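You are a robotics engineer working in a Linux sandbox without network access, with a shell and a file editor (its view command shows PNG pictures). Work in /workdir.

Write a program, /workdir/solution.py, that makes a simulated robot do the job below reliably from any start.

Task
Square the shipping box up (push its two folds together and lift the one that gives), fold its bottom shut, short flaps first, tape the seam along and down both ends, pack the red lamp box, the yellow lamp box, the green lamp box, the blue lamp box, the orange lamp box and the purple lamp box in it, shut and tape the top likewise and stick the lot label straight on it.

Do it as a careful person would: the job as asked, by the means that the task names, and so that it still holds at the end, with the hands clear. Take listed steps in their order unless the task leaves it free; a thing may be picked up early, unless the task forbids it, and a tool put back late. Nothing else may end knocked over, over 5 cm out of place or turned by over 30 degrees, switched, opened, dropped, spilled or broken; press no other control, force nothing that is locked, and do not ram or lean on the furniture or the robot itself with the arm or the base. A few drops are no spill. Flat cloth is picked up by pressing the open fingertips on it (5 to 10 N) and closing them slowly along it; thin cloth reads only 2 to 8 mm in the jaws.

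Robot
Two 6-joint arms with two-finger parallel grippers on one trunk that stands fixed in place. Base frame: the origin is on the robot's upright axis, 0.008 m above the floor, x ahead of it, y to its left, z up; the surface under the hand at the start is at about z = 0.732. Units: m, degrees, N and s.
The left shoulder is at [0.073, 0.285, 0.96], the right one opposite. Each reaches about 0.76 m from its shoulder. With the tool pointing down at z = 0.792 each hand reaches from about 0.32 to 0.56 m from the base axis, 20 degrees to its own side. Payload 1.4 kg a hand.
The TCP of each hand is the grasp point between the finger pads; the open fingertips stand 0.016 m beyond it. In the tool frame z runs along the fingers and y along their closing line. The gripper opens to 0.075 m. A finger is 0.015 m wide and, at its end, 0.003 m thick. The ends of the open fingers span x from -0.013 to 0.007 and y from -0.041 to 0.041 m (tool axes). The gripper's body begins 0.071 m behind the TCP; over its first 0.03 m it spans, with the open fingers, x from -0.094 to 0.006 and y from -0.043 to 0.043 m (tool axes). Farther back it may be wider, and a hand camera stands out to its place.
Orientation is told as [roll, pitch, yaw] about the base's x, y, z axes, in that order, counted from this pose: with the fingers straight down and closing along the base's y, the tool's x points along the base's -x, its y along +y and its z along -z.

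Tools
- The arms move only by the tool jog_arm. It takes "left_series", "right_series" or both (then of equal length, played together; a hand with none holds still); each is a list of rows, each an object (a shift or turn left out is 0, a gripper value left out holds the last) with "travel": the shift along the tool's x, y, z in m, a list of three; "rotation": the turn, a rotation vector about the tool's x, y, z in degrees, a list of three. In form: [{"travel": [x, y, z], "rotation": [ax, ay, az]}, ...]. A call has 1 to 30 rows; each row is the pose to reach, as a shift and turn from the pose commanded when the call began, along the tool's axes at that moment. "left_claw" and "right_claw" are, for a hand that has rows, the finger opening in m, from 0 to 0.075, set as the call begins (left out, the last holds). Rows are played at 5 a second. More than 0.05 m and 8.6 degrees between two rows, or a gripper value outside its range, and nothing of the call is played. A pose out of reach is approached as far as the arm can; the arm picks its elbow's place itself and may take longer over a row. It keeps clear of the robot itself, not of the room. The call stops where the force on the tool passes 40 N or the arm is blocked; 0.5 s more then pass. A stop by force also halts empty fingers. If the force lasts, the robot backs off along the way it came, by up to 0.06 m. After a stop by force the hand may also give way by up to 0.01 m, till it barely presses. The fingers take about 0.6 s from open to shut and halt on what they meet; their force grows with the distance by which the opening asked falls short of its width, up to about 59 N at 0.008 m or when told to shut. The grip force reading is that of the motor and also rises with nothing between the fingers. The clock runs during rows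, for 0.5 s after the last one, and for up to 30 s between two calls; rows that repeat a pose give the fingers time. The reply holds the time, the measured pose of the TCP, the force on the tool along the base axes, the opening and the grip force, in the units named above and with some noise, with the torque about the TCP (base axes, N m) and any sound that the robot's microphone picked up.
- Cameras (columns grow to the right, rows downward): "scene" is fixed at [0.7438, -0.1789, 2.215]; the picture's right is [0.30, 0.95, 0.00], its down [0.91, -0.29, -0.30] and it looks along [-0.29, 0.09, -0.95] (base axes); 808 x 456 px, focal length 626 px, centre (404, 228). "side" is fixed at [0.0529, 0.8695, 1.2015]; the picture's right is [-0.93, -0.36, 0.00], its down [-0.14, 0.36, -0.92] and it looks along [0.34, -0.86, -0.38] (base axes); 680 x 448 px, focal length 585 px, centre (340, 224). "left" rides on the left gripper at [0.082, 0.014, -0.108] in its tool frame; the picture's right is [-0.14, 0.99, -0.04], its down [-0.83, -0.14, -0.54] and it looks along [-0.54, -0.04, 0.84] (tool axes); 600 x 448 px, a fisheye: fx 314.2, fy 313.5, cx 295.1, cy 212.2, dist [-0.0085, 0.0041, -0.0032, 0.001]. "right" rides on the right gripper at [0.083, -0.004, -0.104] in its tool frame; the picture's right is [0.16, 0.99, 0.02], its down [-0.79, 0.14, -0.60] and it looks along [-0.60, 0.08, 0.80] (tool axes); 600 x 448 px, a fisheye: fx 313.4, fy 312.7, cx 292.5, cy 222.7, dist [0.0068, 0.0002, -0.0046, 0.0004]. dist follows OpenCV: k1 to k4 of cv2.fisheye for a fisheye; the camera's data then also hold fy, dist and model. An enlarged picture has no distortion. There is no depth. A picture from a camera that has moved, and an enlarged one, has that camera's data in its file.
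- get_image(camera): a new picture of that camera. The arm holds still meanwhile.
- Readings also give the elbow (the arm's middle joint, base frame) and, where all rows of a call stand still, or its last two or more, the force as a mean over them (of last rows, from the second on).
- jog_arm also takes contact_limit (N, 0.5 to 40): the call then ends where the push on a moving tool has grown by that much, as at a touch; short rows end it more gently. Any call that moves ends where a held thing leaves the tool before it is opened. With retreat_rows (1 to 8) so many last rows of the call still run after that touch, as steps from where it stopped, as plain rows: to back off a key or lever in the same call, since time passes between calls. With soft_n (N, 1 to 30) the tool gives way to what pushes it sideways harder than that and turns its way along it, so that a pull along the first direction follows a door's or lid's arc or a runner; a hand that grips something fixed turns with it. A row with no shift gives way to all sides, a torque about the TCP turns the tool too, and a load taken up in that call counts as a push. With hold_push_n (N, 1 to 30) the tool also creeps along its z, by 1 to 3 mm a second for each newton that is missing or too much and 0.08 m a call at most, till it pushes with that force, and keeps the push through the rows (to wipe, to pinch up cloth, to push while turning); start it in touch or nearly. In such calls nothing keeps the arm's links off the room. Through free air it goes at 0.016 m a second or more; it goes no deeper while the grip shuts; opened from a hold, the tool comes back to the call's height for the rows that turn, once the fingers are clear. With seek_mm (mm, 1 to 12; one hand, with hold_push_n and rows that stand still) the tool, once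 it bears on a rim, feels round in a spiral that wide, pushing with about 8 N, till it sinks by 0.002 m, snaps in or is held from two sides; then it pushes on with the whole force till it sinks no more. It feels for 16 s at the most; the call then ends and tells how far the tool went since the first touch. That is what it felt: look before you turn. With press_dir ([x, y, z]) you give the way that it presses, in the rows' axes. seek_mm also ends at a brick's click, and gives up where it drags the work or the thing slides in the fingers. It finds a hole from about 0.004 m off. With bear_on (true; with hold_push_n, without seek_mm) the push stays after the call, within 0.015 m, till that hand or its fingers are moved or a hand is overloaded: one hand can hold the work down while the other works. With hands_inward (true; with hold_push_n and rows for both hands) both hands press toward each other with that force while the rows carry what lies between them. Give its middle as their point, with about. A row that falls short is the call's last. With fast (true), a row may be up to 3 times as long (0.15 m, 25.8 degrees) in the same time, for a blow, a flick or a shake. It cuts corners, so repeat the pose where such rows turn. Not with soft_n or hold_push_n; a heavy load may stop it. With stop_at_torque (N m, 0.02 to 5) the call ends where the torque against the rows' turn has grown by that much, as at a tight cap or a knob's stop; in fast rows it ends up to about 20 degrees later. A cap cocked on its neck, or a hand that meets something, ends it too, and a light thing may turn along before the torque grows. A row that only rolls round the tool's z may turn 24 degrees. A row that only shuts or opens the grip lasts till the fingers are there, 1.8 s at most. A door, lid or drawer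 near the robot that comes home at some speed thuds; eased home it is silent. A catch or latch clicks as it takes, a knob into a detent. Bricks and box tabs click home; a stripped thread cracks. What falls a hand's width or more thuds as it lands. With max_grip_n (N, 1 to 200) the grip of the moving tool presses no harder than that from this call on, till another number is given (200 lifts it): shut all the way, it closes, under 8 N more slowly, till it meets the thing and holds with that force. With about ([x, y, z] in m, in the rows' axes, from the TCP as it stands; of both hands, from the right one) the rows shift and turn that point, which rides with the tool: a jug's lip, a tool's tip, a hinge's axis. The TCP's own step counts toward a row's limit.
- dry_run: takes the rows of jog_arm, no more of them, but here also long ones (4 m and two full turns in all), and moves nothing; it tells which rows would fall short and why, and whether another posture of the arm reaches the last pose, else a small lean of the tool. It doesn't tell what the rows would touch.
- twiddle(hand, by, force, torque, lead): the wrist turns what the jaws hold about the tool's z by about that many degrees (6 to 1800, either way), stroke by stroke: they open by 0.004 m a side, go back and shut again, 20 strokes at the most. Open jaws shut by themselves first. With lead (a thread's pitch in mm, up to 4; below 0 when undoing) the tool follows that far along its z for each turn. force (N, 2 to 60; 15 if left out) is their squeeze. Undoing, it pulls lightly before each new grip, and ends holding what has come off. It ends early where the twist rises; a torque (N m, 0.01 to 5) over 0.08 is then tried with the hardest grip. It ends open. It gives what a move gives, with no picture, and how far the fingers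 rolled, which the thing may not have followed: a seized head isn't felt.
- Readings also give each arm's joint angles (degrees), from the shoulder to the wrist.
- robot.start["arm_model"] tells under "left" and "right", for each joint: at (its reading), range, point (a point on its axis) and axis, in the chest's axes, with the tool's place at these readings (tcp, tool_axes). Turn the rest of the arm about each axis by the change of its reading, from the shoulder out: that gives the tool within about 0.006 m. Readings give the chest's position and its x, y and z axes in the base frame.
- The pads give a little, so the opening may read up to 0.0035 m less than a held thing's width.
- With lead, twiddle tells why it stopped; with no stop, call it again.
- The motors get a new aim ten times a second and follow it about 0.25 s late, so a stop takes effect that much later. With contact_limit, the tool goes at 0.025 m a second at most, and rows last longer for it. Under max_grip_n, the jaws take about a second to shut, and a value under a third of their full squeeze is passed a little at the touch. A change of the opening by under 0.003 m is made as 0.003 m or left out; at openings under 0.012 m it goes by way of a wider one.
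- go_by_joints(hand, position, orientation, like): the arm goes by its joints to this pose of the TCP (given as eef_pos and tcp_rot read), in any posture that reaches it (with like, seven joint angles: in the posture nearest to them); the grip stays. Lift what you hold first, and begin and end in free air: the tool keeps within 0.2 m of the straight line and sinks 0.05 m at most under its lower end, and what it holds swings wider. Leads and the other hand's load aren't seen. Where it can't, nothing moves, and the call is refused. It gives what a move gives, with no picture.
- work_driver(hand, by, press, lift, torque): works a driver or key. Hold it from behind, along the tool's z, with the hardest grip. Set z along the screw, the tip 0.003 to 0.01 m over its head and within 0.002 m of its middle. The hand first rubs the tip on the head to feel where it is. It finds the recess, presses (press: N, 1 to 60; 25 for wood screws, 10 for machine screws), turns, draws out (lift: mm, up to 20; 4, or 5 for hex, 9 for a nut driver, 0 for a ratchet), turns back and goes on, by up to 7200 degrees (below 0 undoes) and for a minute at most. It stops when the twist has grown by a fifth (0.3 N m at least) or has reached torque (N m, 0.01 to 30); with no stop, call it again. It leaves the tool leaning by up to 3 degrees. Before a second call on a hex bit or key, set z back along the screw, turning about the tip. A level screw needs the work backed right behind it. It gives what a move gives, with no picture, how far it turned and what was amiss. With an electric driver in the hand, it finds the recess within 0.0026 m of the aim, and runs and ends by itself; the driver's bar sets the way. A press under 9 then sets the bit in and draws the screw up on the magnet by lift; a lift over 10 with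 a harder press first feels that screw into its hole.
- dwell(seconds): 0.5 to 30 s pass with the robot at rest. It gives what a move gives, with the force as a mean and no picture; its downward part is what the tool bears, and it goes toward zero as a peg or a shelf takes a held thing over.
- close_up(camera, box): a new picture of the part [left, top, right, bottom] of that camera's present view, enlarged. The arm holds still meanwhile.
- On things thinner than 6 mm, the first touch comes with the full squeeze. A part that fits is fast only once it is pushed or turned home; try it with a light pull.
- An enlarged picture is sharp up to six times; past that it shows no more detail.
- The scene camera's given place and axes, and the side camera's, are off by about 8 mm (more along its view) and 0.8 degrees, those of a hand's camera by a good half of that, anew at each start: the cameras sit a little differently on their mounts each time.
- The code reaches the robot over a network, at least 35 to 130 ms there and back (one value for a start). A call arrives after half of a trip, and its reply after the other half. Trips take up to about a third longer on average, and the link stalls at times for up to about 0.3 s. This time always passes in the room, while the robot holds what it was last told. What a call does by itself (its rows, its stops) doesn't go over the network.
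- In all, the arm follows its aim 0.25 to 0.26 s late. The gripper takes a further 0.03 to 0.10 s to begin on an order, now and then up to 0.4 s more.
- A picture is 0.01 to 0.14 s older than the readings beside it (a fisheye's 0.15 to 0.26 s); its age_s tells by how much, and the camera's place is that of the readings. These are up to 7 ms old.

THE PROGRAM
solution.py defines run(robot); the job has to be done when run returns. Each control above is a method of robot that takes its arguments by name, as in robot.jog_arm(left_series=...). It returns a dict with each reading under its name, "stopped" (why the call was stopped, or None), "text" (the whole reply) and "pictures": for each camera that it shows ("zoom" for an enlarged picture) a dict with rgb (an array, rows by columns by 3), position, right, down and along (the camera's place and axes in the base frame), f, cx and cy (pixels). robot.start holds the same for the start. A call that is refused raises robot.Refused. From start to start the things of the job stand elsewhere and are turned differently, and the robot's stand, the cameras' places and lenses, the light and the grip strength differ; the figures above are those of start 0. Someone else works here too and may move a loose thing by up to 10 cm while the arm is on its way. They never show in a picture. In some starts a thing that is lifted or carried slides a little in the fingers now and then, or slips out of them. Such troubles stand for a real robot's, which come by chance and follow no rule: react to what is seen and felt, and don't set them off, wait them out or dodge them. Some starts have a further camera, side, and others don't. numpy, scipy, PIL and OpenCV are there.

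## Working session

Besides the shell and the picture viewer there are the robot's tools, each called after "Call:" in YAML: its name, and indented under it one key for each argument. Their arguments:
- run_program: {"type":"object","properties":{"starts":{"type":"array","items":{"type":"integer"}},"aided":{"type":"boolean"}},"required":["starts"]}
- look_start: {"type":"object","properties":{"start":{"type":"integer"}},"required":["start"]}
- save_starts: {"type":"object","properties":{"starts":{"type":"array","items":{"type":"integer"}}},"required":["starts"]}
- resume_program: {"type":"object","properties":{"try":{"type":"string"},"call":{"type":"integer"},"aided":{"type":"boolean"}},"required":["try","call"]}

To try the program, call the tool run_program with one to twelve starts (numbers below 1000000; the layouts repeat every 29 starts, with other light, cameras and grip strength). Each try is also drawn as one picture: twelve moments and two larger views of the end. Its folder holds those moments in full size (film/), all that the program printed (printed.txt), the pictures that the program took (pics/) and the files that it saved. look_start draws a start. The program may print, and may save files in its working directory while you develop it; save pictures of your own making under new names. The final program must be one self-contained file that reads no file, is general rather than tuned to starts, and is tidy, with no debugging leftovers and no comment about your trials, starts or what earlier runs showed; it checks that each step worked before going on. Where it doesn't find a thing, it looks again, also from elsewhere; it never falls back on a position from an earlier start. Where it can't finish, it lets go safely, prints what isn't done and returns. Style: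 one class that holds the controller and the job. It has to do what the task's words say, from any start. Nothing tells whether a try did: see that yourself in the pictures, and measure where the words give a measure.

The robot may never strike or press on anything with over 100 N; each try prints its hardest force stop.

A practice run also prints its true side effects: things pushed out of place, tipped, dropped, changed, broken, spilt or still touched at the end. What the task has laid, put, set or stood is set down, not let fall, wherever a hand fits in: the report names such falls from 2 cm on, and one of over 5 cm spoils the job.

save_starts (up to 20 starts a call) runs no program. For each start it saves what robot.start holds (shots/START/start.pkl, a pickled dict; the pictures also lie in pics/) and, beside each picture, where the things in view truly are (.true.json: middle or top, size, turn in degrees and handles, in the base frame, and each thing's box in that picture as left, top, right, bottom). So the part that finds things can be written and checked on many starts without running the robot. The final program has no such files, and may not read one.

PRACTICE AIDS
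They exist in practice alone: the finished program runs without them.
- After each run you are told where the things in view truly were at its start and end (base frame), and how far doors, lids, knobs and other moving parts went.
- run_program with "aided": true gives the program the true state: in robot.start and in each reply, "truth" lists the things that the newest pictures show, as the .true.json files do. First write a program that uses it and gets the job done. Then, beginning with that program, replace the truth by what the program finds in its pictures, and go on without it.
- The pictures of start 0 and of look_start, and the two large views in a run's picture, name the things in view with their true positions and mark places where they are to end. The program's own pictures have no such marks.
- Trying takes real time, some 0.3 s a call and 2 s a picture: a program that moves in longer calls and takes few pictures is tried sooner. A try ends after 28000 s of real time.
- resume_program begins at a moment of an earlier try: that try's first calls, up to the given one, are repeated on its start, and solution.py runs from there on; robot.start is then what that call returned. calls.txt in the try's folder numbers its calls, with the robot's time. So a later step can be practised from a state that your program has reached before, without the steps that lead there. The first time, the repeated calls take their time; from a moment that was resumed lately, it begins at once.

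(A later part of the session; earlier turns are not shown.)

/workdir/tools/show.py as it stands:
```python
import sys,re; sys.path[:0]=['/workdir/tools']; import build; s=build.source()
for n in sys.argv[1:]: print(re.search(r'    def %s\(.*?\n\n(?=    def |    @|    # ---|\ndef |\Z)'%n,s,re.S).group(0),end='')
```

Call:
run_program:
  starts: [1000,1001,1002,1003,1004,1005,1006,1007,1008,1009,1010,1011]

```text
start 1000: the program ran to its end; ended at 1195 s after 538 calls; force stops 0; side effects: none; picture: runs/148_start1000/film.png
truly, at the start (base frame, m): shipping box middle [0.521, -0.067, 0.739], turned -90.0 degrees; red lamp box middle [0.452, -0.467, 0.78], turned 172.0 degrees; shipping box inside top [0.472, -0.066, 0.816], turned -90.0 degrees; yellow lamp box middle [0.341, -0.311, 0.78], turned 48.0 degrees; green lamp box middle [0.332, -0.506, 0.78], turned -105.0 degrees; blue lamp box middle [0.542, -0.489, 0.78], turned 118.0 degrees; orange lamp box middle [0.336, -0.582, 0.78], turned 62.0 degrees; purple lamp box middle [0.587, -0.393, 0.78], turned 124.0 degrees; lot label middle [0.502, 0.366, 0.812], turned -84.0 degrees; shipping box right bottom flap middle [0.431, -0.251, 0.742], turned to -0.0 degrees (shut 90.0, open 0.0); shipping box back bottom flap middle [0.427, -0.216, 0.748], turned to 0.0 degrees (shut 90.0, open 0.0); label feeder middle [0.54, 0.369, 0.775], turned -84.0 degrees; blue tape gun middle [0.497, 0.184, 0.766], turned -6.0 degrees; shipping box right wall middle [0.521, -0.252, 0.742], turned to 2.0 degrees (shut 90.0, open 0.0); shipping box back wall middle [0.521, -0.216, 0.748], turned to 178.0 degrees (shut 90.0, open 0.0); shipping box front bottom flap middle [0.427, -0.066, 0.739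], turned to 0.0 degrees (shut 90.0, open 0.0)
truly, at the end (base frame, m): shipping box middle [0.52, -0.023, 0.795], turned -63.0 degrees; red lamp box middle [0.458, 0.017, 0.788], turned -155.0 degrees; shipping box inside top [0.451, -0.058, 0.745], turned -63.0 degrees; yellow lamp box middle [0.528, -0.099, 0.788], turned -154.0 degrees; green lamp box middle [0.493, -0.038, 0.784], turned -62.0 degrees; blue lamp box middle [0.405, -0.006, 0.788], turned 115.0 degrees; orange lamp box middle [0.471, -0.128, 0.788], turned -154.0 degrees; purple lamp box middle [0.433, -0.066, 0.784], turned 117.0 degrees; lot label middle [0.485, -0.044, 0.852], turned -153.0 degrees
truly, parts that move: shipping box right bottom flap turns from 90 (shut) to 0 (open) degrees: -0 at the start, -0 to 111.3 on the way, 89.7 at the end; shipping box back bottom flap turns from 90 (shut) to 0 (open) degrees: 0 at the start, -5.9 to 90.3 on the way, 90 at the end; shipping box right wall turns from 90 (shut) to 0 (open) degrees: 2 at the start, 2 to 135 on the way, 88.8 at the end; shipping box back wall turns from 90 (shut) to 0 (open) degrees: 178 at the start, 45 to 178 on the way, 91.2 at the end; shipping box front bottom flap turns from 90 (shut) to 0 (open) degrees: 0 at the start, -5.1 to 90.3 on the way, 90 at the end; shipping box left bottom flap turns from 90 (shut) to 0 (open) degrees: 0 at the start, 0 to 111.8 on the way, 89.7 at the end; shipping box left wall turns from 90 (shut) to 0 (open) degrees: 2 at the start, 2 to 135 on the way, 88.8 at the end; shipping box left top flap turns from 90 (shut) to 0 (open) degrees: 0 at the start, 0 to 99.6 on the way, 89.8 at the end

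start 1001: the program ran to its end; ended at 1148 s after 531 calls; force stops 0; side effects: none; picture: runs/148_start1001/film.png
truly, at the start (base frame, m): shipping box middle [0.545, -0.013, 0.743], turned -109.0 degrees; red lamp box middle [0.448, -0.561, 0.784], turned 107.0 degrees; shipping box inside top [0.498, 0.002, 0.819], turned -109.0 degrees; yellow lamp box middle [0.503, -0.453, 0.784], turned 8.0 degrees; green lamp box middle [0.374, -0.39, 0.784], turned -173.0 degrees; blue lamp box middle [0.366, -0.522, 0.784], turned -105.0 degrees; orange lamp box middle [0.546, -0.329, 0.784], turned -45.0 degrees; purple lamp box middle [0.454, -0.312, 0.784], turned -55.0 degrees; lot label middle [0.59, 0.384, 0.816], turned -104.0 degrees; shipping box front bottom flap middle [0.456, 0.016, 0.743], turned to 0.0 degrees (shut 90.0, open 0.0); shipping box back bottom flap middle [0.408, -0.126, 0.752], turned to 0.0 degrees (shut 90.0, open 0.0); shipping box left bottom flap middle [0.471, 0.049, 0.749], turned to 0.0 degrees (shut 90.0, open 0.0); shipping box right bottom flap middle [0.401, -0.16, 0.745], turned to -0.0 degrees (shut 90.0, open 0.0); shipping box back wall middle [0.497, -0.156, 0.752], turned to 178.0 degrees (shut 90.0, open 0.0); shipping box left wall middle [0.556, 0.02, 0.749], turned to 2.0 degrees (shut 90.0, open 0.0); shipping box left top flap middle [0.641, -0.009, 0.749], turned to 0.0 degrees (shut 90.0, open 0.0)
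truly, at the end (base frame, m): shipping box middle [0.543, 0.013, 0.798], turned -66.0 degrees; red lamp box middle [0.485, 0.058, 0.791], turned 22.0 degrees; shipping box inside top [0.472, -0.018, 0.749], turned -66.0 degrees; yellow lamp box middle [0.543, -0.068, 0.791], turned -158.0 degrees; green lamp box middle [0.51, -0.004, 0.787], turned -156.0 degrees; blue lamp box middle [0.428, 0.031, 0.791], turned 112.0 degrees; orange lamp box middle [0.485, -0.096, 0.791], turned 112.0 degrees; purple lamp box middle [0.455, -0.029, 0.787], turned 114.0 degrees; lot label middle [0.505, -0.006, 0.856], turned -156.0 degrees
truly, parts that move: shipping box front bottom flap turns from 90 (shut) to 0 (open) degrees: 0 at the start, -6.4 to 90.3 on the way, 90 at the end; shipping box back bottom flap turns from 90 (shut) to 0 (open) degrees: 0 at the start, -4.3 to 90.3 on the way, 90 at the end; shipping box left bottom flap turns from 90 (shut) to 0 (open) degrees: 0 at the start, 0 to 109.5 on the way, 89.7 at the end; shipping box right bottom flap turns from 90 (shut) to 0 (open) degrees: -0 at the start, -0 to 110.8 on the way, 89.7 at the end; shipping box back wall turns from 90 (shut) to 0 (open) degrees: 178 at the start, 45 to 178 on the way, 91 at the end; shipping box left wall turns from 90 (shut) to 0 (open) degrees: 2 at the start, 2 to 135 on the way, 89 at the end; shipping box left top flap turns from 90 (shut) to 0 (open) degrees: 0 at the start, 0 to 101.2 on the way, 89.9 at the end; shipping box front top flap turns from 90 (shut) to 0 (open) degrees: 0 at the start, -1.9 to 90.3 on the way, 90.2 at the end

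start 1002: the program ran to its end; ended at 1350 s after 605 calls; force stops 0; side effects: none; picture: runs/148_start1002/film.png
truly, at the start (base frame, m): shipping box middle [0.458, 0.165, 0.748], turned -70.0 degrees; red lamp box middle [0.509, -0.27, 0.789], turned 140.0 degrees; shipping box inside top [0.412, 0.148, 0.825], turned -70.0 degrees; yellow lamp box middle [0.393, -0.291, 0.789], turned 3.0 degrees; green lamp box middle [0.585, -0.236, 0.789], turned -48.0 degrees; blue lamp box middle [0.571, -0.153, 0.789], turned 124.0 degrees; orange lamp box middle [0.437, -0.18, 0.789], turned 125.0 degrees; purple lamp box middle [0.373, -0.131, 0.789], turned -71.0 degrees; lot label middle [0.361, 0.6, 0.821], turned -93.0 degrees; shipping box left bottom flap middle [0.362, 0.167, 0.754], turned to 0.0 degrees (shut 90.0, open 0.0); shipping box front bottom flap middle [0.37, 0.133, 0.748], turned to 0.0 degrees (shut 90.0, open 0.0); shipping box back bottom flap middle [0.421, -0.008, 0.757], turned to 0.0 degrees (shut 90.0, open 0.0); shipping box left wall middle [0.446, 0.198, 0.754], turned to 2.0 degrees (shut 90.0, open 0.0); shipping box right bottom flap middle [0.437, -0.04, 0.751], turned to -0.0 degrees (shut 90.0, open 0.0); shipping box back wall middle [0.509, 0.024, 0.757], turned to 178.0 degrees (shut 90.0, open 0.0); shipping box left top flap middle [0.531, 0.228, 0.754], turned to 0.0 degrees (shut 90.0, open 0.0)
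truly, at the end (base frame, m): shipping box middle [0.505, 0.089, 0.804], turned -65.0 degrees; red lamp box middle [0.448, 0.134, 0.797], turned 112.0 degrees; shipping box inside top [0.435, 0.056, 0.754], turned -65.0 degrees; yellow lamp box middle [0.505, 0.014, 0.797], turned -156.0 degrees; green lamp box middle [0.475, 0.073, 0.793], turned -65.0 degrees; blue lamp box middle [0.389, 0.111, 0.797], turned -67.0 degrees; orange lamp box middle [0.449, -0.011, 0.797], turned -66.0 degrees; purple lamp box middle [0.417, 0.05, 0.793], turned -155.0 degrees; lot label middle [0.471, 0.072, 0.861], turned -155.0 degrees; shipping box left top flap middle [0.405, 0.122, 0.855], turned to 89.8 degrees (shut 90.0, open 0.0); shipping box left wall middle [0.388, 0.156, 0.804], turned to 88.9 degrees (shut 90.0, open 0.0)
truly, parts that move: shipping box left bottom flap turns from 90 (shut) to 0 (open) degrees: 0 at the start, 0 to 114.8 on the way, 89.7 at the end; shipping box front bottom flap turns from 90 (shut) to 0 (open) degrees: 0 at the start, -4.9 to 90.3 on the way, 90 at the end; shipping box back bottom flap turns from 90 (shut) to 0 (open) degrees: 0 at the start, -3.9 to 90.3 on the way, 90 at the end; shipping box left wall turns from 90 (shut) to 0 (open) degrees: 2 at the start, 2 to 135 on the way, 88.9 at the end; shipping box right bottom flap turns from 90 (shut) to 0 (open) degrees: -0 at the start, -0 to 109.6 on the way, 89.9 at the end; shipping box back wall turns from 90 (shut) to 0 (open) degrees: 178 at the start, 45 to 178 on the way, 91.1 at the end; shipping box left top flap turns from 90 (shut) to 0 (open) degrees: 0 at the start, 0 to 99.1 on the way, 89.8 at the end; shipping box front top flap turns from 90 (shut) to 0 (open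) degrees: 0 at the start, -2.2 to 90.3 on the way, 90.1 at the end

start 1003: the program ran to its end; ended at 1615 s after 753 calls; force stops 0; side effects: none; picture: runs/148_start1003/film.png
truly, at the start (base frame, m): red lamp box middle [0.6, -0.232, 0.787], turned -146.0 degrees; shipping box inside top [0.456, 0.149, 0.824], turned -86.0 degrees; yellow lamp box middle [0.384, -0.202, 0.787], turned 75.0 degrees; green lamp box middle [0.462, -0.434, 0.787], turned 131.0 degrees; blue lamp box middle [0.529, -0.375, 0.787], turned -83.0 degrees; orange lamp box middle [0.399, -0.304, 0.787], turned -175.0 degrees; purple lamp box middle [0.49, -0.188, 0.787], turned -64.0 degrees; lot label middle [0.462, 0.494, 0.82], turned -90.0 degrees; shipping box back bottom flap middle [0.422, -0.004, 0.756], turned to 0.0 degrees (shut 90.0, open 0.0); shipping box front bottom flap middle [0.412, 0.146, 0.747], turned to 0.0 degrees (shut 90.0, open 0.0); shipping box left bottom flap middle [0.413, 0.181, 0.754], turned to 0.0 degrees (shut 90.0, open 0.0); shipping box right bottom flap middle [0.428, -0.039, 0.75], turned to -0.0 degrees (shut 90.0, open 0.0); shipping box back wall middle [0.515, 0.002, 0.756], turned to 178.0 degrees (shut 90.0, open 0.0); shipping box left wall middle [0.503, 0.187, 0.754], turned to 2.0 degrees (shut 90.0, open 0.0); shipping box right wall middle [0.518, -0.033, 0.75], turned to 2.0 degrees (shut 90.0, open 0.0); shipping box back top flap middle [0.609, 0.009, 0.756], turned to 0.0 degrees (shut 90.0, open 0.0)
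truly, at the end (base frame, m): shipping box middle [0.511, 0.094, 0.803], turned -64.0 degrees; red lamp box middle [0.45, 0.136, 0.794], turned -155.0 degrees; shipping box inside top [0.442, 0.06, 0.753], turned -64.0 degrees; yellow lamp box middle [0.514, 0.018, 0.794], turned -149.0 degrees; green lamp box middle [0.484, 0.078, 0.79], turned -152.0 degrees; blue lamp box middle [0.397, 0.115, 0.794], turned 115.0 degrees; orange lamp box middle [0.46, -0.011, 0.794], turned -64.0 degrees; purple lamp box middle [0.427, 0.055, 0.79], turned 117.0 degrees; lot label middle [0.476, 0.076, 0.86], turned -153.0 degrees; shipping box left top flap middle [0.411, 0.125, 0.855], turned to 89.9 degrees (shut 90.0, open 0.0); shipping box left wall middle [0.393, 0.159, 0.803], turned to 88.5 degrees (shut 90.0, open 0.0); label feeder middle [0.5, 0.494, 0.783], turned -90.0 degrees
truly, parts that move: shipping box back bottom flap turns from 90 (shut) to 0 (open) degrees: 0 at the start, -5.4 to 90.4 on the way, 90 at the end; shipping box front bottom flap turns from 90 (shut) to 0 (open) degrees: 0 at the start, -1.5 to 90.3 on the way, 90 at the end; shipping box left bottom flap turns from 90 (shut) to 0 (open) degrees: 0 at the start, 0 to 109.9 on the way, 89.7 at the end; shipping box right bottom flap turns from 90 (shut) to 0 (open) degrees: -0 at the start, -0 to 112 on the way, 89.7 at the end; shipping box back wall turns from 90 (shut) to 0 (open) degrees: 178 at the start, 45 to 178 on the way, 91.5 at the end; shipping box left wall turns from 90 (shut) to 0 (open) degrees: 2 at the start, 2 to 135 on the way, 88.5 at the end; shipping box right wall turns from 90 (shut) to 0 (open) degrees: 2 at the start, 2 to 89.6 on the way, 88.5 at the end; shipping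 box back top flap turns from 90 (shut) to 0 (open) degrees: 0 at the start, -2.8 to 90.3 on the way, 90.2 at the end

start 1004: the program ran to its end; ended at 1241 s after 585 calls; force stops 0; side effects: none; picture: runs/148_start1004/film.png
truly, at the start (base frame, m): shipping box middle [0.55, 0.106, 0.75], turned -106.0 degrees; red lamp box middle [0.498, -0.291, 0.791], turned -108.0 degrees; shipping box inside top [0.502, 0.12, 0.827], turned -106.0 degrees; yellow lamp box middle [0.398, -0.292, 0.791], turned -76.0 degrees; green lamp box middle [0.352, -0.22, 0.791], turned -98.0 degrees; blue lamp box middle [0.435, -0.175, 0.791], turned -139.0 degrees; orange lamp box middle [0.328, -0.353, 0.791], turned 1.0 degrees; purple lamp box middle [0.334, -0.421, 0.791], turned -109.0 degrees; lot label middle [0.476, 0.53, 0.823], turned -75.0 degrees; shipping box back bottom flap middle [0.418, -0.012, 0.759], turned to 0.0 degrees (shut 90.0, open 0.0); shipping box right bottom flap middle [0.412, -0.047, 0.753], turned to -0.0 degrees (shut 90.0, open 0.0); shipping box front bottom flap middle [0.459, 0.132, 0.75], turned to 0.0 degrees (shut 90.0, open 0.0); shipping box left bottom flap middle [0.473, 0.165, 0.757], turned to 0.0 degrees (shut 90.0, open 0.0); shipping box back wall middle [0.508, -0.038, 0.759], turned to 178.0 degrees (shut 90.0, open 0.0); shipping box left wall middle [0.559, 0.14, 0.757], turned to 2.0 degrees (shut 90.0, open 0.0); shipping box back top flap middle [0.598, -0.064, 0.759], turned to 0.0 degrees (shut 90.0, open 0.0)
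truly, at the end (base frame, m): shipping box middle [0.514, 0.082, 0.806], turned -70.0 degrees; red lamp box middle [0.46, 0.133, 0.798], turned -71.0 degrees; shipping box inside top [0.442, 0.056, 0.756], turned -70.0 degrees; yellow lamp box middle [0.508, 0.009, 0.798], turned 20.0 degrees; green lamp box middle [0.488, 0.075, 0.794], turned 21.0 degrees; blue lamp box middle [0.402, 0.112, 0.798], turned 109.0 degrees; orange lamp box middle [0.444, -0.014, 0.798], turned -161.0 degrees; purple lamp box middle [0.426, 0.048, 0.794], turned 20.0 degrees; lot label middle [0.475, 0.071, 0.863], turned -160.0 degrees; shipping box left top flap middle [0.417, 0.124, 0.858], turned to 89.8 degrees (shut 90.0, open 0.0); shipping box left wall middle [0.403, 0.16, 0.806], turned to 89.0 degrees (shut 90.0, open 0.0); packing tape roll middle [0.534, -0.518, 0.771], turned -16.0 degrees
truly, parts that move: shipping box back bottom flap turns from 90 (shut) to 0 (open) degrees: 0 at the start, -6.8 to 90.3 on the way, 90 at the end; shipping box right bottom flap turns from 90 (shut) to 0 (open) degrees: -0 at the start, -0 to 113 on the way, 89.8 at the end; shipping box front bottom flap turns from 90 (shut) to 0 (open) degrees: 0 at the start, -3.4 to 90.3 on the way, 90 at the end; shipping box left bottom flap turns from 90 (shut) to 0 (open) degrees: 0 at the start, 0 to 110.6 on the way, 89.7 at the end; shipping box back wall turns from 90 (shut) to 0 (open) degrees: 178 at the start, 45 to 178 on the way, 91 at the end; shipping box left wall turns from 90 (shut) to 0 (open) degrees: 2 at the start, 2 to 135 on the way, 89 at the end; shipping box back top flap turns from 90 (shut) to 0 (open) degrees: 0 at the start, -3.7 to 90.3 on the way, 90.1 at the end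; shipping box left top flap turns from 90 (shut) to 0 (open) degrees: 0 at the start, 0 to 96.9 on the way, 89.8 at the end

start 1005: the program ran to its end; ended at 1177 s after 543 calls; force stops 0; side effects: none; picture: runs/148_start1005/film.png
truly, at the start (base frame, m): red lamp box middle [0.445, -0.462, 0.786], turned 54.0 degrees; shipping box inside top [0.462, -0.004, 0.823], turned -84.0 degrees; yellow lamp box middle [0.437, -0.373, 0.786], turned 71.0 degrees; green lamp box middle [0.312, -0.394, 0.786], turned 83.0 degrees; blue lamp box middle [0.448, -0.301, 0.786], turned -23.0 degrees; orange lamp box middle [0.346, -0.309, 0.786], turned 55.0 degrees; purple lamp box middle [0.622, -0.303, 0.786], turned -88.0 degrees; lot label middle [0.392, 0.461, 0.819], turned -93.0 degrees; shipping box left bottom flap middle [0.418, 0.027, 0.753], turned to 0.0 degrees (shut 90.0, open 0.0); shipping box front bottom flap middle [0.418, -0.009, 0.746], turned to 0.0 degrees (shut 90.0, open 0.0); shipping box right bottom flap middle [0.442, -0.192, 0.749], turned to -0.0 degrees (shut 90.0, open 0.0); shipping box back bottom flap middle [0.434, -0.158, 0.755], turned to 0.0 degrees (shut 90.0, open 0.0); shipping box left wall middle [0.508, 0.036, 0.753], turned to 2.0 degrees (shut 90.0, open 0.0); shipping box right wall middle [0.531, -0.183, 0.749], turned to 2.0 degrees (shut 90.0, open 0.0); shipping box back wall middle [0.528, -0.148, 0.755], turned to 178.0 degrees (shut 90.0, open 0.0); shipping box left top flap middle [0.597, 0.046, 0.753], turned to 0.0 degrees (shut 90.0, open 0.0)
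truly, at the end (base frame, m): shipping box middle [0.517, 0.045, 0.802], turned -61.0 degrees; red lamp box middle [0.455, 0.088, 0.793], turned 28.0 degrees; shipping box inside top [0.449, 0.009, 0.752], turned -61.0 degrees; yellow lamp box middle [0.523, -0.027, 0.793], turned -60.0 degrees; green lamp box middle [0.493, 0.026, 0.79], turned -151.0 degrees; blue lamp box middle [0.399, 0.059, 0.793], turned -154.0 degrees; orange lamp box middle [0.465, -0.059, 0.793], turned -151.0 degrees; purple lamp box middle [0.431, 0.001, 0.79], turned -62.0 degrees; lot label middle [0.487, 0.027, 0.859], turned -152.0 degrees; label feeder middle [0.43, 0.459, 0.782], turned -93.0 degrees
truly, parts that move: shipping box left bottom flap turns from 90 (shut) to 0 (open) degrees: 0 at the start, 0 to 109.3 on the way, 89.7 at the end; shipping box front bottom flap turns from 90 (shut) to 0 (open) degrees: 0 at the start, -6.1 to 90.3 on the way, 90 at the end; shipping box right bottom flap turns from 90 (shut) to 0 (open) degrees: -0 at the start, -0 to 110.1 on the way, 89.7 at the end; shipping box back bottom flap turns from 90 (shut) to 0 (open) degrees: 0 at the start, -6.4 to 90.3 on the way, 90 at the end; shipping box left wall turns from 90 (shut) to 0 (open) degrees: 2 at the start, 2 to 135 on the way, 88.8 at the end; shipping box right wall turns from 90 (shut) to 0 (open) degrees: 2 at the start, 2 to 135 on the way, 88.8 at the end; shipping box back wall turns from 90 (shut) to 0 (open) degrees: 178 at the start, 45 to 178 on the way, 91.2 at the end; shipping box left top flap turns from 90 (shut) to 0 (open) degrees: 0 at the start, 0 to 100.3 on the way, 89.8 at the end

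start 1006: the program ran to its end; ended at 1249 s after 554 calls; force stops 0; side effects: none; picture: runs/148_start1006/film.png
truly, at the start (base frame, m): shipping box middle [0.417, 0.18, 0.747], turned -86.0 degrees; red lamp box middle [0.336, -0.121, 0.786], turned -69.0 degrees; shipping box inside top [0.367, 0.177, 0.824], turned -86.0 degrees; yellow lamp box middle [0.578, -0.147, 0.786], turned -163.0 degrees; green lamp box middle [0.417, -0.139, 0.786], turned 76.0 degrees; blue lamp box middle [0.346, -0.195, 0.786], turned -71.0 degrees; orange lamp box middle [0.363, -0.388, 0.786], turned 24.0 degrees; purple lamp box middle [0.529, -0.235, 0.786], turned 114.0 degrees; lot label middle [0.336, 0.556, 0.82], turned -88.0 degrees; shipping box back bottom flap middle [0.333, 0.025, 0.756], turned to 0.0 degrees (shut 90.0, open 0.0); shipping box front bottom flap middle [0.323, 0.174, 0.747], turned to 0.0 degrees (shut 90.0, open 0.0); shipping box left bottom flap middle [0.325, 0.21, 0.753], turned to 0.0 degrees (shut 90.0, open 0.0); shipping box back wall middle [0.426, 0.031, 0.756], turned to 178.0 degrees (shut 90.0, open 0.0); shipping box left wall middle [0.415, 0.215, 0.753], turned to 2.0 degrees (shut 90.0, open 0.0); shipping box back top flap middle [0.52, 0.037, 0.756], turned to 0.0 degrees (shut 90.0, open 0.0); shipping box front top flap middle [0.51, 0.186, 0.747], turned to 0.0 degrees (shut 90.0, open 0.0)
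truly, at the end (base frame, m): shipping box middle [0.514, 0.087, 0.803], turned -69.0 degrees; red lamp box middle [0.461, 0.137, 0.794], turned -159.0 degrees; shipping box inside top [0.442, 0.059, 0.753], turned -69.0 degrees; yellow lamp box middle [0.51, 0.015, 0.794], turned 113.0 degrees; green lamp box middle [0.486, 0.074, 0.79], turned -158.0 degrees; blue lamp box middle [0.398, 0.116, 0.794], turned -159.0 degrees; orange lamp box middle [0.452, -0.012, 0.794], turned -159.0 degrees; purple lamp box middle [0.425, 0.051, 0.79], turned -69.0 degrees; lot label middle [0.476, 0.072, 0.86], turned -158.0 degrees; packing tape roll middle [0.514, -0.441, 0.768], turned 18.0 degrees; shipping box left top flap middle [0.416, 0.127, 0.854], turned to 89.8 degrees (shut 90.0, open 0.0); shipping box left wall middle [0.401, 0.163, 0.803], turned to 89.4 degrees (shut 90.0, open 0.0); label feeder middle [0.374, 0.558, 0.783], turned -89.0 degrees
truly, parts that move: shipping box back bottom flap turns from 90 (shut) to 0 (open) degrees: 0 at the start, -6.6 to 90.3 on the way, 90 at the end; shipping box front bottom flap turns from 90 (shut) to 0 (open) degrees: 0 at the start, -3.5 to 90.3 on the way, 90 at the end; shipping box left bottom flap turns from 90 (shut) to 0 (open) degrees: 0 at the start, 0 to 113.8 on the way, 89.7 at the end; shipping box back wall turns from 90 (shut) to 0 (open) degrees: 178 at the start, 45 to 178 on the way, 90.6 at the end; shipping box left wall turns from 90 (shut) to 0 (open) degrees: 2 at the start, 2 to 135 on the way, 89.4 at the end; shipping box back top flap turns from 90 (shut) to 0 (open) degrees: 0 at the start, -4.9 to 90.3 on the way, 90.1 at the end; shipping box front top flap turns from 90 (shut) to 0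 (open) degrees: 0 at the start, -1 to 90.3 on the way, 90.1 at the end; shipping box left top flap turns from 90 (shut) to 0 (open) degrees: 0 at the start, -0.1 to 102.8 on the way, 89.8 at the end

start 1007: the program ran to its end; ended at 1400 s after 636 calls; force stops 0; side effects: none; picture: runs/148_start1007/film.png
truly, at the start (base frame, m): shipping box middle [0.452, 0.175, 0.739], turned -85.0 degrees; red lamp box middle [0.458, -0.165, 0.78], turned 148.0 degrees; shipping box inside top [0.402, 0.17, 0.815], turned -85.0 degrees; yellow lamp box middle [0.374, -0.138, 0.78], turned 112.0 degrees; green lamp box middle [0.309, -0.271, 0.78], turned 2.0 degrees; blue lamp box middle [0.422, -0.228, 0.78], turned -78.0 degrees; orange lamp box middle [0.316, -0.38, 0.78], turned -110.0 degrees; purple lamp box middle [0.551, -0.207, 0.78], turned 60.0 degrees; lot label middle [0.471, 0.555, 0.812], turned -73.0 degrees; shipping box back bottom flap middle [0.372, 0.017, 0.748], turned to 0.0 degrees (shut 90.0, open 0.0); shipping box front bottom flap middle [0.358, 0.166, 0.739], turned to 0.0 degrees (shut 90.0, open 0.0); shipping box left bottom flap middle [0.359, 0.201, 0.745], turned to 0.0 degrees (shut 90.0, open 0.0); packing tape roll middle [0.488, -0.475, 0.761], turned 21.0 degrees; shipping box back wall middle [0.465, 0.025, 0.748], turned to 178.0 degrees (shut 90.0, open 0.0); shipping box left wall middle [0.449, 0.209, 0.745], turned to 2.0 degrees (shut 90.0, open 0.0); shipping box back top flap middle [0.559, 0.034, 0.748], turned to 0.0 degrees (shut 90.0, open 0.0)
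truly, at the end (base frame, m): shipping box middle [0.522, 0.095, 0.794], turned -68.0 degrees; red lamp box middle [0.468, 0.145, 0.787], turned 18.0 degrees; shipping box inside top [0.451, 0.066, 0.745], turned -68.0 degrees; yellow lamp box middle [0.519, 0.018, 0.787], turned 19.0 degrees; green lamp box middle [0.492, 0.082, 0.784], turned 111.0 degrees; blue lamp box middle [0.409, 0.126, 0.787], turned -161.0 degrees; orange lamp box middle [0.459, -0.002, 0.787], turned 20.0 degrees; purple lamp box middle [0.431, 0.063, 0.784], turned 21.0 degrees; lot label middle [0.487, 0.075, 0.852], turned -159.0 degrees; packing tape roll middle [0.488, -0.475, 0.761], turned 21.0 degrees; shipping box left top flap middle [0.425, 0.134, 0.846], turned to 89.8 degrees (shut 90.0, open 0.0)
truly, parts that move: shipping box back bottom flap turns from 90 (shut) to 0 (open) degrees: 0 at the start, -5.8 to 90.3 on the way, 90 at the end; shipping box front bottom flap turns from 90 (shut) to 0 (open) degrees: 0 at the start, -6.6 to 90.3 on the way, 90 at the end; shipping box left bottom flap turns from 90 (shut) to 0 (open) degrees: 0 at the start, 0 to 109.3 on the way, 89.7 at the end; shipping box back wall turns from 90 (shut) to 0 (open) degrees: 178 at the start, 45 to 178 on the way, 91 at the end; shipping box left wall turns from 90 (shut) to 0 (open) degrees: 2 at the start, 2 to 135 on the way, 89 at the end; shipping box back top flap turns from 90 (shut) to 0 (open) degrees: 0 at the start, -7.1 to 90.3 on the way, 90 at the end; shipping box left top flap turns from 90 (shut) to 0 (open) degrees: 0 at the start, 0 to 98 on the way, 89.8 at the end; shipping box front top flap turns from 90 (shut) to 0 (open) degrees: 0 at the start, -0.4 to 90.3 on the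 way, 90.2 at the end
Stopped, as the label isn't to be seen. Not done: stick the label on.

start 1008: the program ran to its end; ended at 1234 s after 563 calls; force stops 0; side effects: none; picture: runs/148_start1008/film.png
truly, at the start (base frame, m): red lamp box middle [0.641, -0.19, 0.778], turned 123.0 degrees; shipping box inside top [0.467, 0.16, 0.813], turned -70.0 degrees; yellow lamp box middle [0.604, -0.34, 0.778], turned -70.0 degrees; green lamp box middle [0.609, -0.123, 0.778], turned 75.0 degrees; blue lamp box middle [0.534, -0.281, 0.778], turned 120.0 degrees; orange lamp box middle [0.437, -0.16, 0.778], turned 161.0 degrees; purple lamp box middle [0.429, -0.283, 0.778], turned 83.0 degrees; lot label middle [0.41, 0.549, 0.809], turned -83.0 degrees; shipping box left bottom flap middle [0.417, 0.18, 0.742], turned to 0.0 degrees (shut 90.0, open 0.0); shipping box front bottom flap middle [0.426, 0.145, 0.736], turned to 0.0 degrees (shut 90.0, open 0.0); shipping box back bottom flap middle [0.476, 0.004, 0.745], turned to 0.0 degrees (shut 90.0, open 0.0); shipping box left wall middle [0.502, 0.21, 0.742], turned to 2.0 degrees (shut 90.0, open 0.0); shipping box right bottom flap middle [0.492, -0.028, 0.739], turned to -0.0 degrees (shut 90.0, open 0.0); shipping box back wall middle [0.565, 0.036, 0.745], turned to 178.0 degrees (shut 90.0, open 0.0); shipping box left top flap middle [0.587, 0.24, 0.742], turned to 0.0 degrees (shut 90.0, open 0.0); shipping box right wall middle [0.577, 0.003, 0.739], turned to 2.0 degrees (shut 90.0, open 0.0)
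truly, at the end (base frame, m): shipping box middle [0.537, 0.081, 0.792], turned -73.0 degrees; red lamp box middle [0.486, 0.138, 0.785], turned 18.0 degrees; shipping box inside top [0.464, 0.058, 0.742], turned -73.0 degrees; yellow lamp box middle [0.535, 0.005, 0.785], turned 107.0 degrees; green lamp box middle [0.509, 0.072, 0.781], turned -72.0 degrees; blue lamp box middle [0.423, 0.119, 0.785], turned 106.0 degrees; orange lamp box middle [0.471, -0.011, 0.785], turned -74.0 degrees; purple lamp box middle [0.446, 0.053, 0.781], turned -163.0 degrees; lot label middle [0.498, 0.071, 0.849], turned -162.0 degrees
truly, parts that move: shipping box left bottom flap turns from 90 (shut) to 0 (open) degrees: 0 at the start, 0 to 111 on the way, 89.7 at the end; shipping box front bottom flap turns from 90 (shut) to 0 (open) degrees: 0 at the start, -6 to 90.3 on the way, 90 at the end; shipping box back bottom flap turns from 90 (shut) to 0 (open) degrees: 0 at the start, -7 to 90.3 on the way, 90 at the end; shipping box left wall turns from 90 (shut) to 0 (open) degrees: 2 at the start, 2 to 135 on the way, 88.8 at the end; shipping box right bottom flap turns from 90 (shut) to 0 (open) degrees: -0 at the start, -0 to 108.8 on the way, 89.7 at the end; shipping box back wall turns from 90 (shut) to 0 (open) degrees: 178 at the start, 45 to 178 on the way, 91.2 at the end; shipping box left top flap turns from 90 (shut) to 0 (open) degrees: 0 at the start, 0 to 98.5 on the way, 89.9 at the end; shipping box right wall turns from 90 (shut) to 0 (open) degrees: 2 at the start, 2 to 135 on the way, 88.8 at the end

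start 1009: the program ran to its end; ended at 1325 s after 575 calls; force stops 0; side effects: none; picture: runs/148_start1009/film.png
truly, at the start (base frame, m): red lamp box middle [0.73, -0.129, 0.792], turned -106.0 degrees; shipping box inside top [0.525, 0.174, 0.828], turned -121.0 degrees; yellow lamp box middle [0.415, -0.121, 0.792], turned -74.0 degrees; green lamp box middle [0.561, -0.339, 0.792], turned -98.0 degrees; blue lamp box middle [0.601, -0.173, 0.792], turned 29.0 degrees; orange lamp box middle [0.47, -0.193, 0.792], turned -64.0 degrees; purple lamp box middle [0.419, -0.292, 0.792], turned 19.0 degrees; lot label middle [0.531, 0.581, 0.824], turned -98.0 degrees; shipping box back bottom flap middle [0.41, 0.069, 0.76], turned to 0.0 degrees (shut 90.0, open 0.0); shipping box right bottom flap middle [0.395, 0.037, 0.754], turned to -0.0 degrees (shut 90.0, open 0.0); shipping box back wall middle [0.49, 0.02, 0.76], turned to 178.0 degrees (shut 90.0, open 0.0); shipping box front bottom flap middle [0.487, 0.197, 0.751], turned to 0.0 degrees (shut 90.0, open 0.0); shipping box right wall middle [0.471, -0.01, 0.754], turned to 2.0 degrees (shut 90.0, open 0.0); shipping box left bottom flap middle [0.509, 0.225, 0.758], turned to 0.0 degrees (shut 90.0, open 0.0); shipping box left wall middle [0.586, 0.178, 0.758], turned to 2.0 degrees (shut 90.0, open 0.0); shipping box back top flap middle [0.57, -0.029, 0.76], turned to 0.0 degrees (shut 90.0, open 0.0)
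truly, at the end (base frame, m): shipping box middle [0.512, 0.1, 0.807], turned -67.0 degrees; red lamp box middle [0.457, 0.148, 0.799], turned -159.0 degrees; shipping box inside top [0.441, 0.07, 0.757], turned -67.0 degrees; yellow lamp box middle [0.51, 0.029, 0.799], turned 112.0 degrees; green lamp box middle [0.485, 0.09, 0.795], turned 113.0 degrees; blue lamp box middle [0.399, 0.126, 0.799], turned 111.0 degrees; orange lamp box middle [0.454, 0.005, 0.799], turned 111.0 degrees; purple lamp box middle [0.425, 0.069, 0.795], turned -158.0 degrees; lot label middle [0.476, 0.082, 0.864], turned -157.0 degrees; shipping box left top flap middle [0.414, 0.137, 0.859], turned to 89.9 degrees (shut 90.0, open 0.0); shipping box left wall middle [0.399, 0.172, 0.807], turned to 88.8 degrees (shut 90.0, open 0.0)
truly, parts that move: shipping box back bottom flap turns from 90 (shut) to 0 (open) degrees: 0 at the start, -5.2 to 90.3 on the way, 90 at the end; shipping box right bottom flap turns from 90 (shut) to 0 (open) degrees: -0 at the start, -0 to 111 on the way, 89.7 at the end; shipping box back wall turns from 90 (shut) to 0 (open) degrees: 178 at the start, 45 to 178 on the way, 91.2 at the end; shipping box front bottom flap turns from 90 (shut) to 0 (open) degrees: 0 at the start, -4.9 to 90.3 on the way, 90 at the end; shipping box right wall turns from 90 (shut) to 0 (open) degrees: 2 at the start, 2 to 135 on the way, 88.8 at the end; shipping box left bottom flap turns from 90 (shut) to 0 (open) degrees: 0 at the start, 0 to 111.2 on the way, 89.7 at the end; shipping box left wall turns from 90 (shut) to 0 (open) degrees: 2 at the start, 2 to 135 on the way, 88.8 at the end; shipping box back top flap turns from 90 (shut) to 0 (open) degrees: 0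 at the start, -5 to 90.3 on the way, 90.2 at the end

start 1010: the program ran to its end; ended at 1102 s after 500 calls; force stops 0; side effects: none; picture: runs/148_start1010/film.png
truly, at the start (base frame, m): shipping box middle [0.407, 0.104, 0.749], turned -56.0 degrees; red lamp box middle [0.529, -0.314, 0.791], turned 161.0 degrees; shipping box inside top [0.366, 0.076, 0.826], turned -56.0 degrees; yellow lamp box middle [0.328, -0.181, 0.791], turned -52.0 degrees; green lamp box middle [0.443, -0.212, 0.791], turned -85.0 degrees; blue lamp box middle [0.44, -0.333, 0.791], turned -79.0 degrees; orange lamp box middle [0.356, -0.468, 0.791], turned 104.0 degrees; purple lamp box middle [0.333, -0.292, 0.791], turned -156.0 degrees; lot label middle [0.44, 0.53, 0.822], turned -79.0 degrees; shipping box left bottom flap middle [0.313, 0.083, 0.756], turned to 0.0 degrees (shut 90.0, open 0.0); shipping box front bottom flap middle [0.329, 0.051, 0.749], turned to 0.0 degrees (shut 90.0, open 0.0); shipping box left wall middle [0.388, 0.133, 0.756], turned to 2.0 degrees (shut 90.0, open 0.0); shipping box back bottom flap middle [0.413, -0.073, 0.758], turned to 0.0 degrees (shut 90.0, open 0.0); shipping box left top flap middle [0.462, 0.183, 0.756], turned to 0.0 degrees (shut 90.0, open 0.0); shipping box back wall middle [0.491, -0.021, 0.758], turned to 178.0 degrees (shut 90.0, open 0.0); shipping box front top flap middle [0.485, 0.156, 0.749], turned to 0.0 degrees (shut 90.0, open 0.0)
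truly, at the end (base frame, m): shipping box middle [0.483, 0.127, 0.805], turned -60.0 degrees; red lamp box middle [0.421, 0.17, 0.798], turned -151.0 degrees; shipping box inside top [0.417, 0.089, 0.755], turned -60.0 degrees; yellow lamp box middle [0.489, 0.053, 0.798], turned 118.0 degrees; green lamp box middle [0.453, 0.11, 0.794], turned -60.0 degrees; blue lamp box middle [0.367, 0.14, 0.798], turned 118.0 degrees; orange lamp box middle [0.432, 0.024, 0.798], turned -62.0 degrees; purple lamp box middle [0.397, 0.082, 0.794], turned -151.0 degrees; lot label middle [0.45, 0.106, 0.862], turned -150.0 degrees; shipping box left top flap middle [0.381, 0.152, 0.857], turned to 89.8 degrees (shut 90.0, open 0.0); shipping box left wall middle [0.362, 0.185, 0.805], turned to 88.9 degrees (shut 90.0, open 0.0); blue tape gun middle [0.426, 0.376, 0.776], turned -2.0 degrees; shipping box right top flap middle [0.453, 0.024, 0.857], turned to 89.8 degrees (shut 90.0, open 0.0); shipping box back top flap middle [0.384, 0.068, 0.86], turned to 89.9 degrees (shut 90.0, open 0.0); shipping box back wall middle [0.351, 0.049, 0.805], turned to 91.1 degrees (shut 90.0, open 0.0); shipping box right wall middle [0.472, -0.009, 0.805], turned to 88.9 degrees (shut 90.0, open 0.0)
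truly, parts that move: shipping box left bottom flap turns from 90 (shut) to 0 (open) degrees: 0 at the start, 0 to 112.9 on the way, 89.7 at the end; shipping box front bottom flap turns from 90 (shut) to 0 (open) degrees: 0 at the start, -5.5 to 90.3 on the way, 90 at the end; shipping box left wall turns from 90 (shut) to 0 (open) degrees: 2 at the start, 2 to 135 on the way, 88.9 at the end; shipping box back bottom flap turns from 90 (shut) to 0 (open) degrees: 0 at the start, -5.7 to 90.3 on the way, 90 at the end; shipping box left top flap turns from 90 (shut) to 0 (open) degrees: 0 at the start, 0 to 100.6 on the way, 89.8 at the end; shipping box back wall turns from 90 (shut) to 0 (open) degrees: 178 at the start, 45 to 178 on the way, 91.1 at the end; shipping box front top flap turns from 90 (shut) to 0 (open) degrees: 0 at the start, -1.1 to 90.3 on the way, 90.1 at the end; shipping box back top flap turns from 90 (shut) to 0 (open) degrees: 0 at the start, -12 to 90.3 on the way, 89.9 at the end

start 1011: the program ran to its end; ended at 1180 s after 529 calls; force stops 0; side effects: none; picture: runs/148_start1011/film.png
truly, at the start (base frame, m): red lamp box middle [0.474, -0.3, 0.787], turned 140.0 degrees; shipping box inside top [0.365, 0.136, 0.822], turned -95.0 degrees; yellow lamp box middle [0.375, -0.303, 0.787], turned 31.0 degrees; green lamp box middle [0.611, -0.287, 0.787], turned 124.0 degrees; blue lamp box middle [0.523, -0.224, 0.787], turned 98.0 degrees; orange lamp box middle [0.46, -0.384, 0.787], turned 76.0 degrees; purple lamp box middle [0.351, -0.198, 0.787], turned 171.0 degrees; lot label middle [0.382, 0.511, 0.819], turned -81.0 degrees; shipping box back bottom flap middle [0.307, -0.009, 0.755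], turned to 0.0 degrees (shut 90.0, open 0.0); shipping box front bottom flap middle [0.321, 0.14, 0.746], turned to 0.0 degrees (shut 90.0, open 0.0); shipping box left bottom flap middle [0.328, 0.174, 0.752], turned to 0.0 degrees (shut 90.0, open 0.0); shipping box right bottom flap middle [0.307, -0.045, 0.748], turned to -0.0 degrees (shut 90.0, open 0.0); shipping box back wall middle [0.4, -0.018, 0.755], turned to 178.0 degrees (shut 90.0, open 0.0); shipping box left wall middle [0.418, 0.166, 0.752], turned to 2.0 degrees (shut 90.0, open 0.0); shipping box right wall middle [0.397, -0.054, 0.748], turned to 2.0 degrees (shut 90.0, open 0.0); shipping box back top flap middle [0.493, -0.027, 0.755], turned to 0.0 degrees (shut 90.0, open 0.0)
truly, at the end (base frame, m): shipping box middle [0.521, 0.081, 0.801], turned -73.0 degrees; red lamp box middle [0.47, 0.138, 0.794], turned 18.0 degrees; shipping box inside top [0.448, 0.058, 0.752], turned -73.0 degrees; yellow lamp box middle [0.515, 0.008, 0.794], turned -159.0 degrees; green lamp box middle [0.491, 0.071, 0.79], turned -161.0 degrees; blue lamp box middle [0.411, 0.116, 0.794], turned -73.0 degrees; orange lamp box middle [0.456, -0.014, 0.794], turned -72.0 degrees; purple lamp box middle [0.431, 0.052, 0.791], turned 17.0 degrees; lot label middle [0.486, 0.071, 0.859], turned -163.0 degrees; label feeder middle [0.42, 0.517, 0.781], turned -81.0 degrees; blue tape gun middle [0.464, 0.329, 0.773], turned 32.0 degrees; shipping box right top flap middle [0.47, -0.011, 0.853], turned to 89.9 degrees (shut 90.0, open 0.0); shipping box left wall middle [0.414, 0.166, 0.801], turned to 91.1 degrees (shut 90.0, open 0.0); shipping box left top flap middle [0.425, 0.129, 0.853], turned to 89.9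 degrees (shut 90.0, open 0.0); shipping box back top flap middle [0.41, 0.049, 0.857], turned to 90.2 degrees (shut 90.0, open 0.0); shipping box right wall middle [0.481, -0.047, 0.801], turned to 91.1 degrees (shut 90.0, open 0.0)
truly, parts that move: shipping box back bottom flap turns from 90 (shut) to 0 (open) degrees: 0 at the start, -8.6 to 90.3 on the way, 90 at the end; shipping box front bottom flap turns from 90 (shut) to 0 (open) degrees: 0 at the start, -4.2 to 90.3 on the way, 90 at the end; shipping box left bottom flap turns from 90 (shut) to 0 (open) degrees: 0 at the start, 0 to 113.3 on the way, 89.7 at the end; shipping box right bottom flap turns from 90 (shut) to 0 (open) degrees: -0 at the start, -0 to 111.1 on the way, 89.7 at the end; shipping box back wall turns from 90 (shut) to 0 (open) degrees: 178 at the start, 45 to 178 on the way, 88.9 at the end; shipping box left wall turns from 90 (shut) to 0 (open) degrees: 2 at the start, 2 to 135 on the way, 91.1 at the end; shipping box right wall turns from 90 (shut) to 0 (open) degrees: 2 at the start, 2 to 135 on the way, 91.1 at the end; shipping box back top flap turns from 90 (shut) to 0 (open) degrees: 0 at the start, -5.9 to 90.3 on the way, 90.2 at the end
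```

```bash
cd /workdir; cat src/80_label.py; ./py tools/show.py paper label_block; ls runs/148_start1007/pics | tail -32; cat runs/148*/printed.txt
```

```text
    # ------------------------------------------------------------------ labelling

    @staticmethod
    def label_holds():
        """Pinches on the end of the label that juts from the feeder, in its frame."""
        return [aim(-0.032 * Y, frame(mix(skew, mix(pitch, Y, -Z), -X), side * mix(pitch, Z, Y)))
                for pitch in (24, 30, 36) for skew in (0, 10, -10, 20, 30, 45) for side in (1, -1)]

    @staticmethod
    def held_label(pose, hold):
        """The label as it sticks out of the fingers and droops."""
        R = pose.R @ hold.R.T @ spin((-7 - np.degrees(np.arcsin(abs(hold.R[1, 1])))) * X)
        return Block(pose.p - R @ hold.p, R, LABEL / 2)

    def label_way(self, place, hold, steps):
        """Aims of the pinch that lie back and up from where it holds the label at a place."""
        return [shifted(self.grasp("label", place, hold, up), back * mix(place[2], -Y, X)) for back, up in steps]

    def label_place(self):
        """Where the label belongs: on the middle of a long flap, along the seam."""
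        return vec(*self.on_box(aim(FLAP / 2 * Y, DOWN)).p[:2], self.places["box"][2] - 90, self.rim + 0.002)

    def seen_label_hold(self, hold):
        """The hold on the label as the scene camera shows it, if it does."""
        def slid(slide):
            return aim(hold.p + (*slide[:2], 0), spin(slide[2] * hold.R[:, 1]) @ hold.R)

        pose = self.pose("left")
        view = self.look("scene", self.patch(self.held_label(pose, hold).centre, 0.08, 0.08, 0.08).reshape(-1, 3))
        slide, met = self.fit([view], [self.paper(view, pose.p)], lambda slide: [corners(self.held_label(pose, slid(slide)))],
                              ZERO, (0.005, 0.003, 6), (32, 16, 8, 4))
        P("   label", slide, round(met, 2))
        return slid(slide) if met > 0.45 else None

    def take_label(self):
        """Peels the label off its feeder, and tells the hold on it."""
        def ease(hold):
            taking = self.ease("left", self.label_way(self.places["label"], hold, way_in + way_out), ["label"], 0.025, ("table", "feeder"))
            return min(taking, self.ease("left", self.label_way(self.label_place(), hold, [(0, 0.01), (0.05, 0.04)]), (), 0.012, ["box"]))

        way_in, way_out = [(0.035, 0.008), (0, -0.002)], [(-0.002, 0.015), (-0.008, 0.04), (0, 0.06), (0.02, 0.11)]
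        for _ in range(3):
            self.locate("label", "left")
            hold = max(self.label_holds(), key=ease)
            place = self.approach("label", lambda place: {"left": self.label_way(place, hold, way_in)[0]}, 0.025)
            self.move({"left": self.label_way(place, hold, way_in)}, 0.008)
            self.grip("left", 0)
            self.move({"left": self.label_way(place, hold, way_out)}, 0.007)
            hold = self.seen_label_hold(hold)
            if hold:
                return hold
            self.grip("left", 0.025)
        raise RuntimeError("the left hand gets no hold of the label")

    def dab(self, along, across):
        """The way of the right fingertips down onto a spot of the label."""
        point = self.on_box(aim(vec(along, FLAP / 2 + across, 0.002), DOWN)).p
        R = spin(heading(point - self.arms["right"].base) * Z) @ DOWN
        press = self.leaned("right", aim(point, R, -8 * Z), -R[:, 1], range(20, 55, 5))
        return [shifted(press, 0.015 * Z), shifted(press, ZERO), press]

    def stick_label(self):
        """Lays the label's free end on the box, holds that down while the pinch draws out, and presses it on all over."""
        self.locate("box", "right")
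        hold = self.take_label()
        balls = wire([self.held_label(aim(ZERO, np.eye(3)), hold)])
        self.arms["left"].load = SimpleNamespace(name="label", weight=0, centre=ZERO, point=ZERO, balls=balls, hold=hold)
        self.approach("box", lambda _: {"left": self.label_way(self.label_place(), hold, [(-0.011, 0.07)])[0]})
        hold, place = self.seen_label_hold(hold) or hold, self.label_place()
        self.move({"left": self.label_way(place, hold, ((-0.011, 0.06), (-0.011, 0.04), (-0.004, 0.022), (0, 0.008)))}, 0.005)
        self.arms["left"].load = None
        dabs = [self.dab(along, across) for along in np.linspace(0.035, -0.038, 6) for across in (-0.014, 0.014)]
        self.travel("right", shifted(dabs[0][0], 0.02 * Z), 0)
        self.move({"right": self.dab(0.028, 0)})
        self.grip("left", 0.012)
        self.move({"left": self.label_way(place, hold, ((0.02, 0.008), (0.06, 0.03)))}, 0.005)
        self.stand_back("left")
        self.move({"right": self.dab(0.028, 0)[::-1] + [goal for dab in dabs for goal in dab + dab[::-1]]}, 0.01)
        self.stand_back("right")
        seen = self.locate("label", "right", place, 0.04)
        P("   label at", seen - place)
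        self.expect(abs(wrap(seen[2] - self.locate("box", "right")[2] - 90, 180)) < 5, "the label doesn't lie straight")

    def paper(self, view, point):
        """Like likeness, for a label near a point, with its print left out."""
        likeness = self.likeness(view, self.card[view.camera] * PAPER, 0.03, 0.45)
        return cv2.morphologyEx(likeness, cv2.MORPH_CLOSE, np.ones((2 * int(0.007 * self.scale(view, point)) + 1,) * 2))

    def label_block(self, place):
        return Block(vec(*place[:2], self.table + place[3]), spin(place[2] * Z), LABEL / 2)

620_zoom.json
620_zoom.png
624_zoom.json
624_zoom.png
626_zoom.json
626_zoom.png
627_zoom.json
627_zoom.png
642_zoom.json
642_zoom.png
644_zoom.json
644_zoom.png
647_right.json
647_right.png
652_right.json
652_right.png
656_right.json
656_right.png
660_right.json
660_right.png
664_right.json
664_right.png
668_right.json
668_right.png
672_right.json
672_right.png
675_right.json
675_right.png
678_right.json
678_right.png
682_right.json
682_right.png
Stopped, as the label isn't to be seen. Not done: stick the label on.
```

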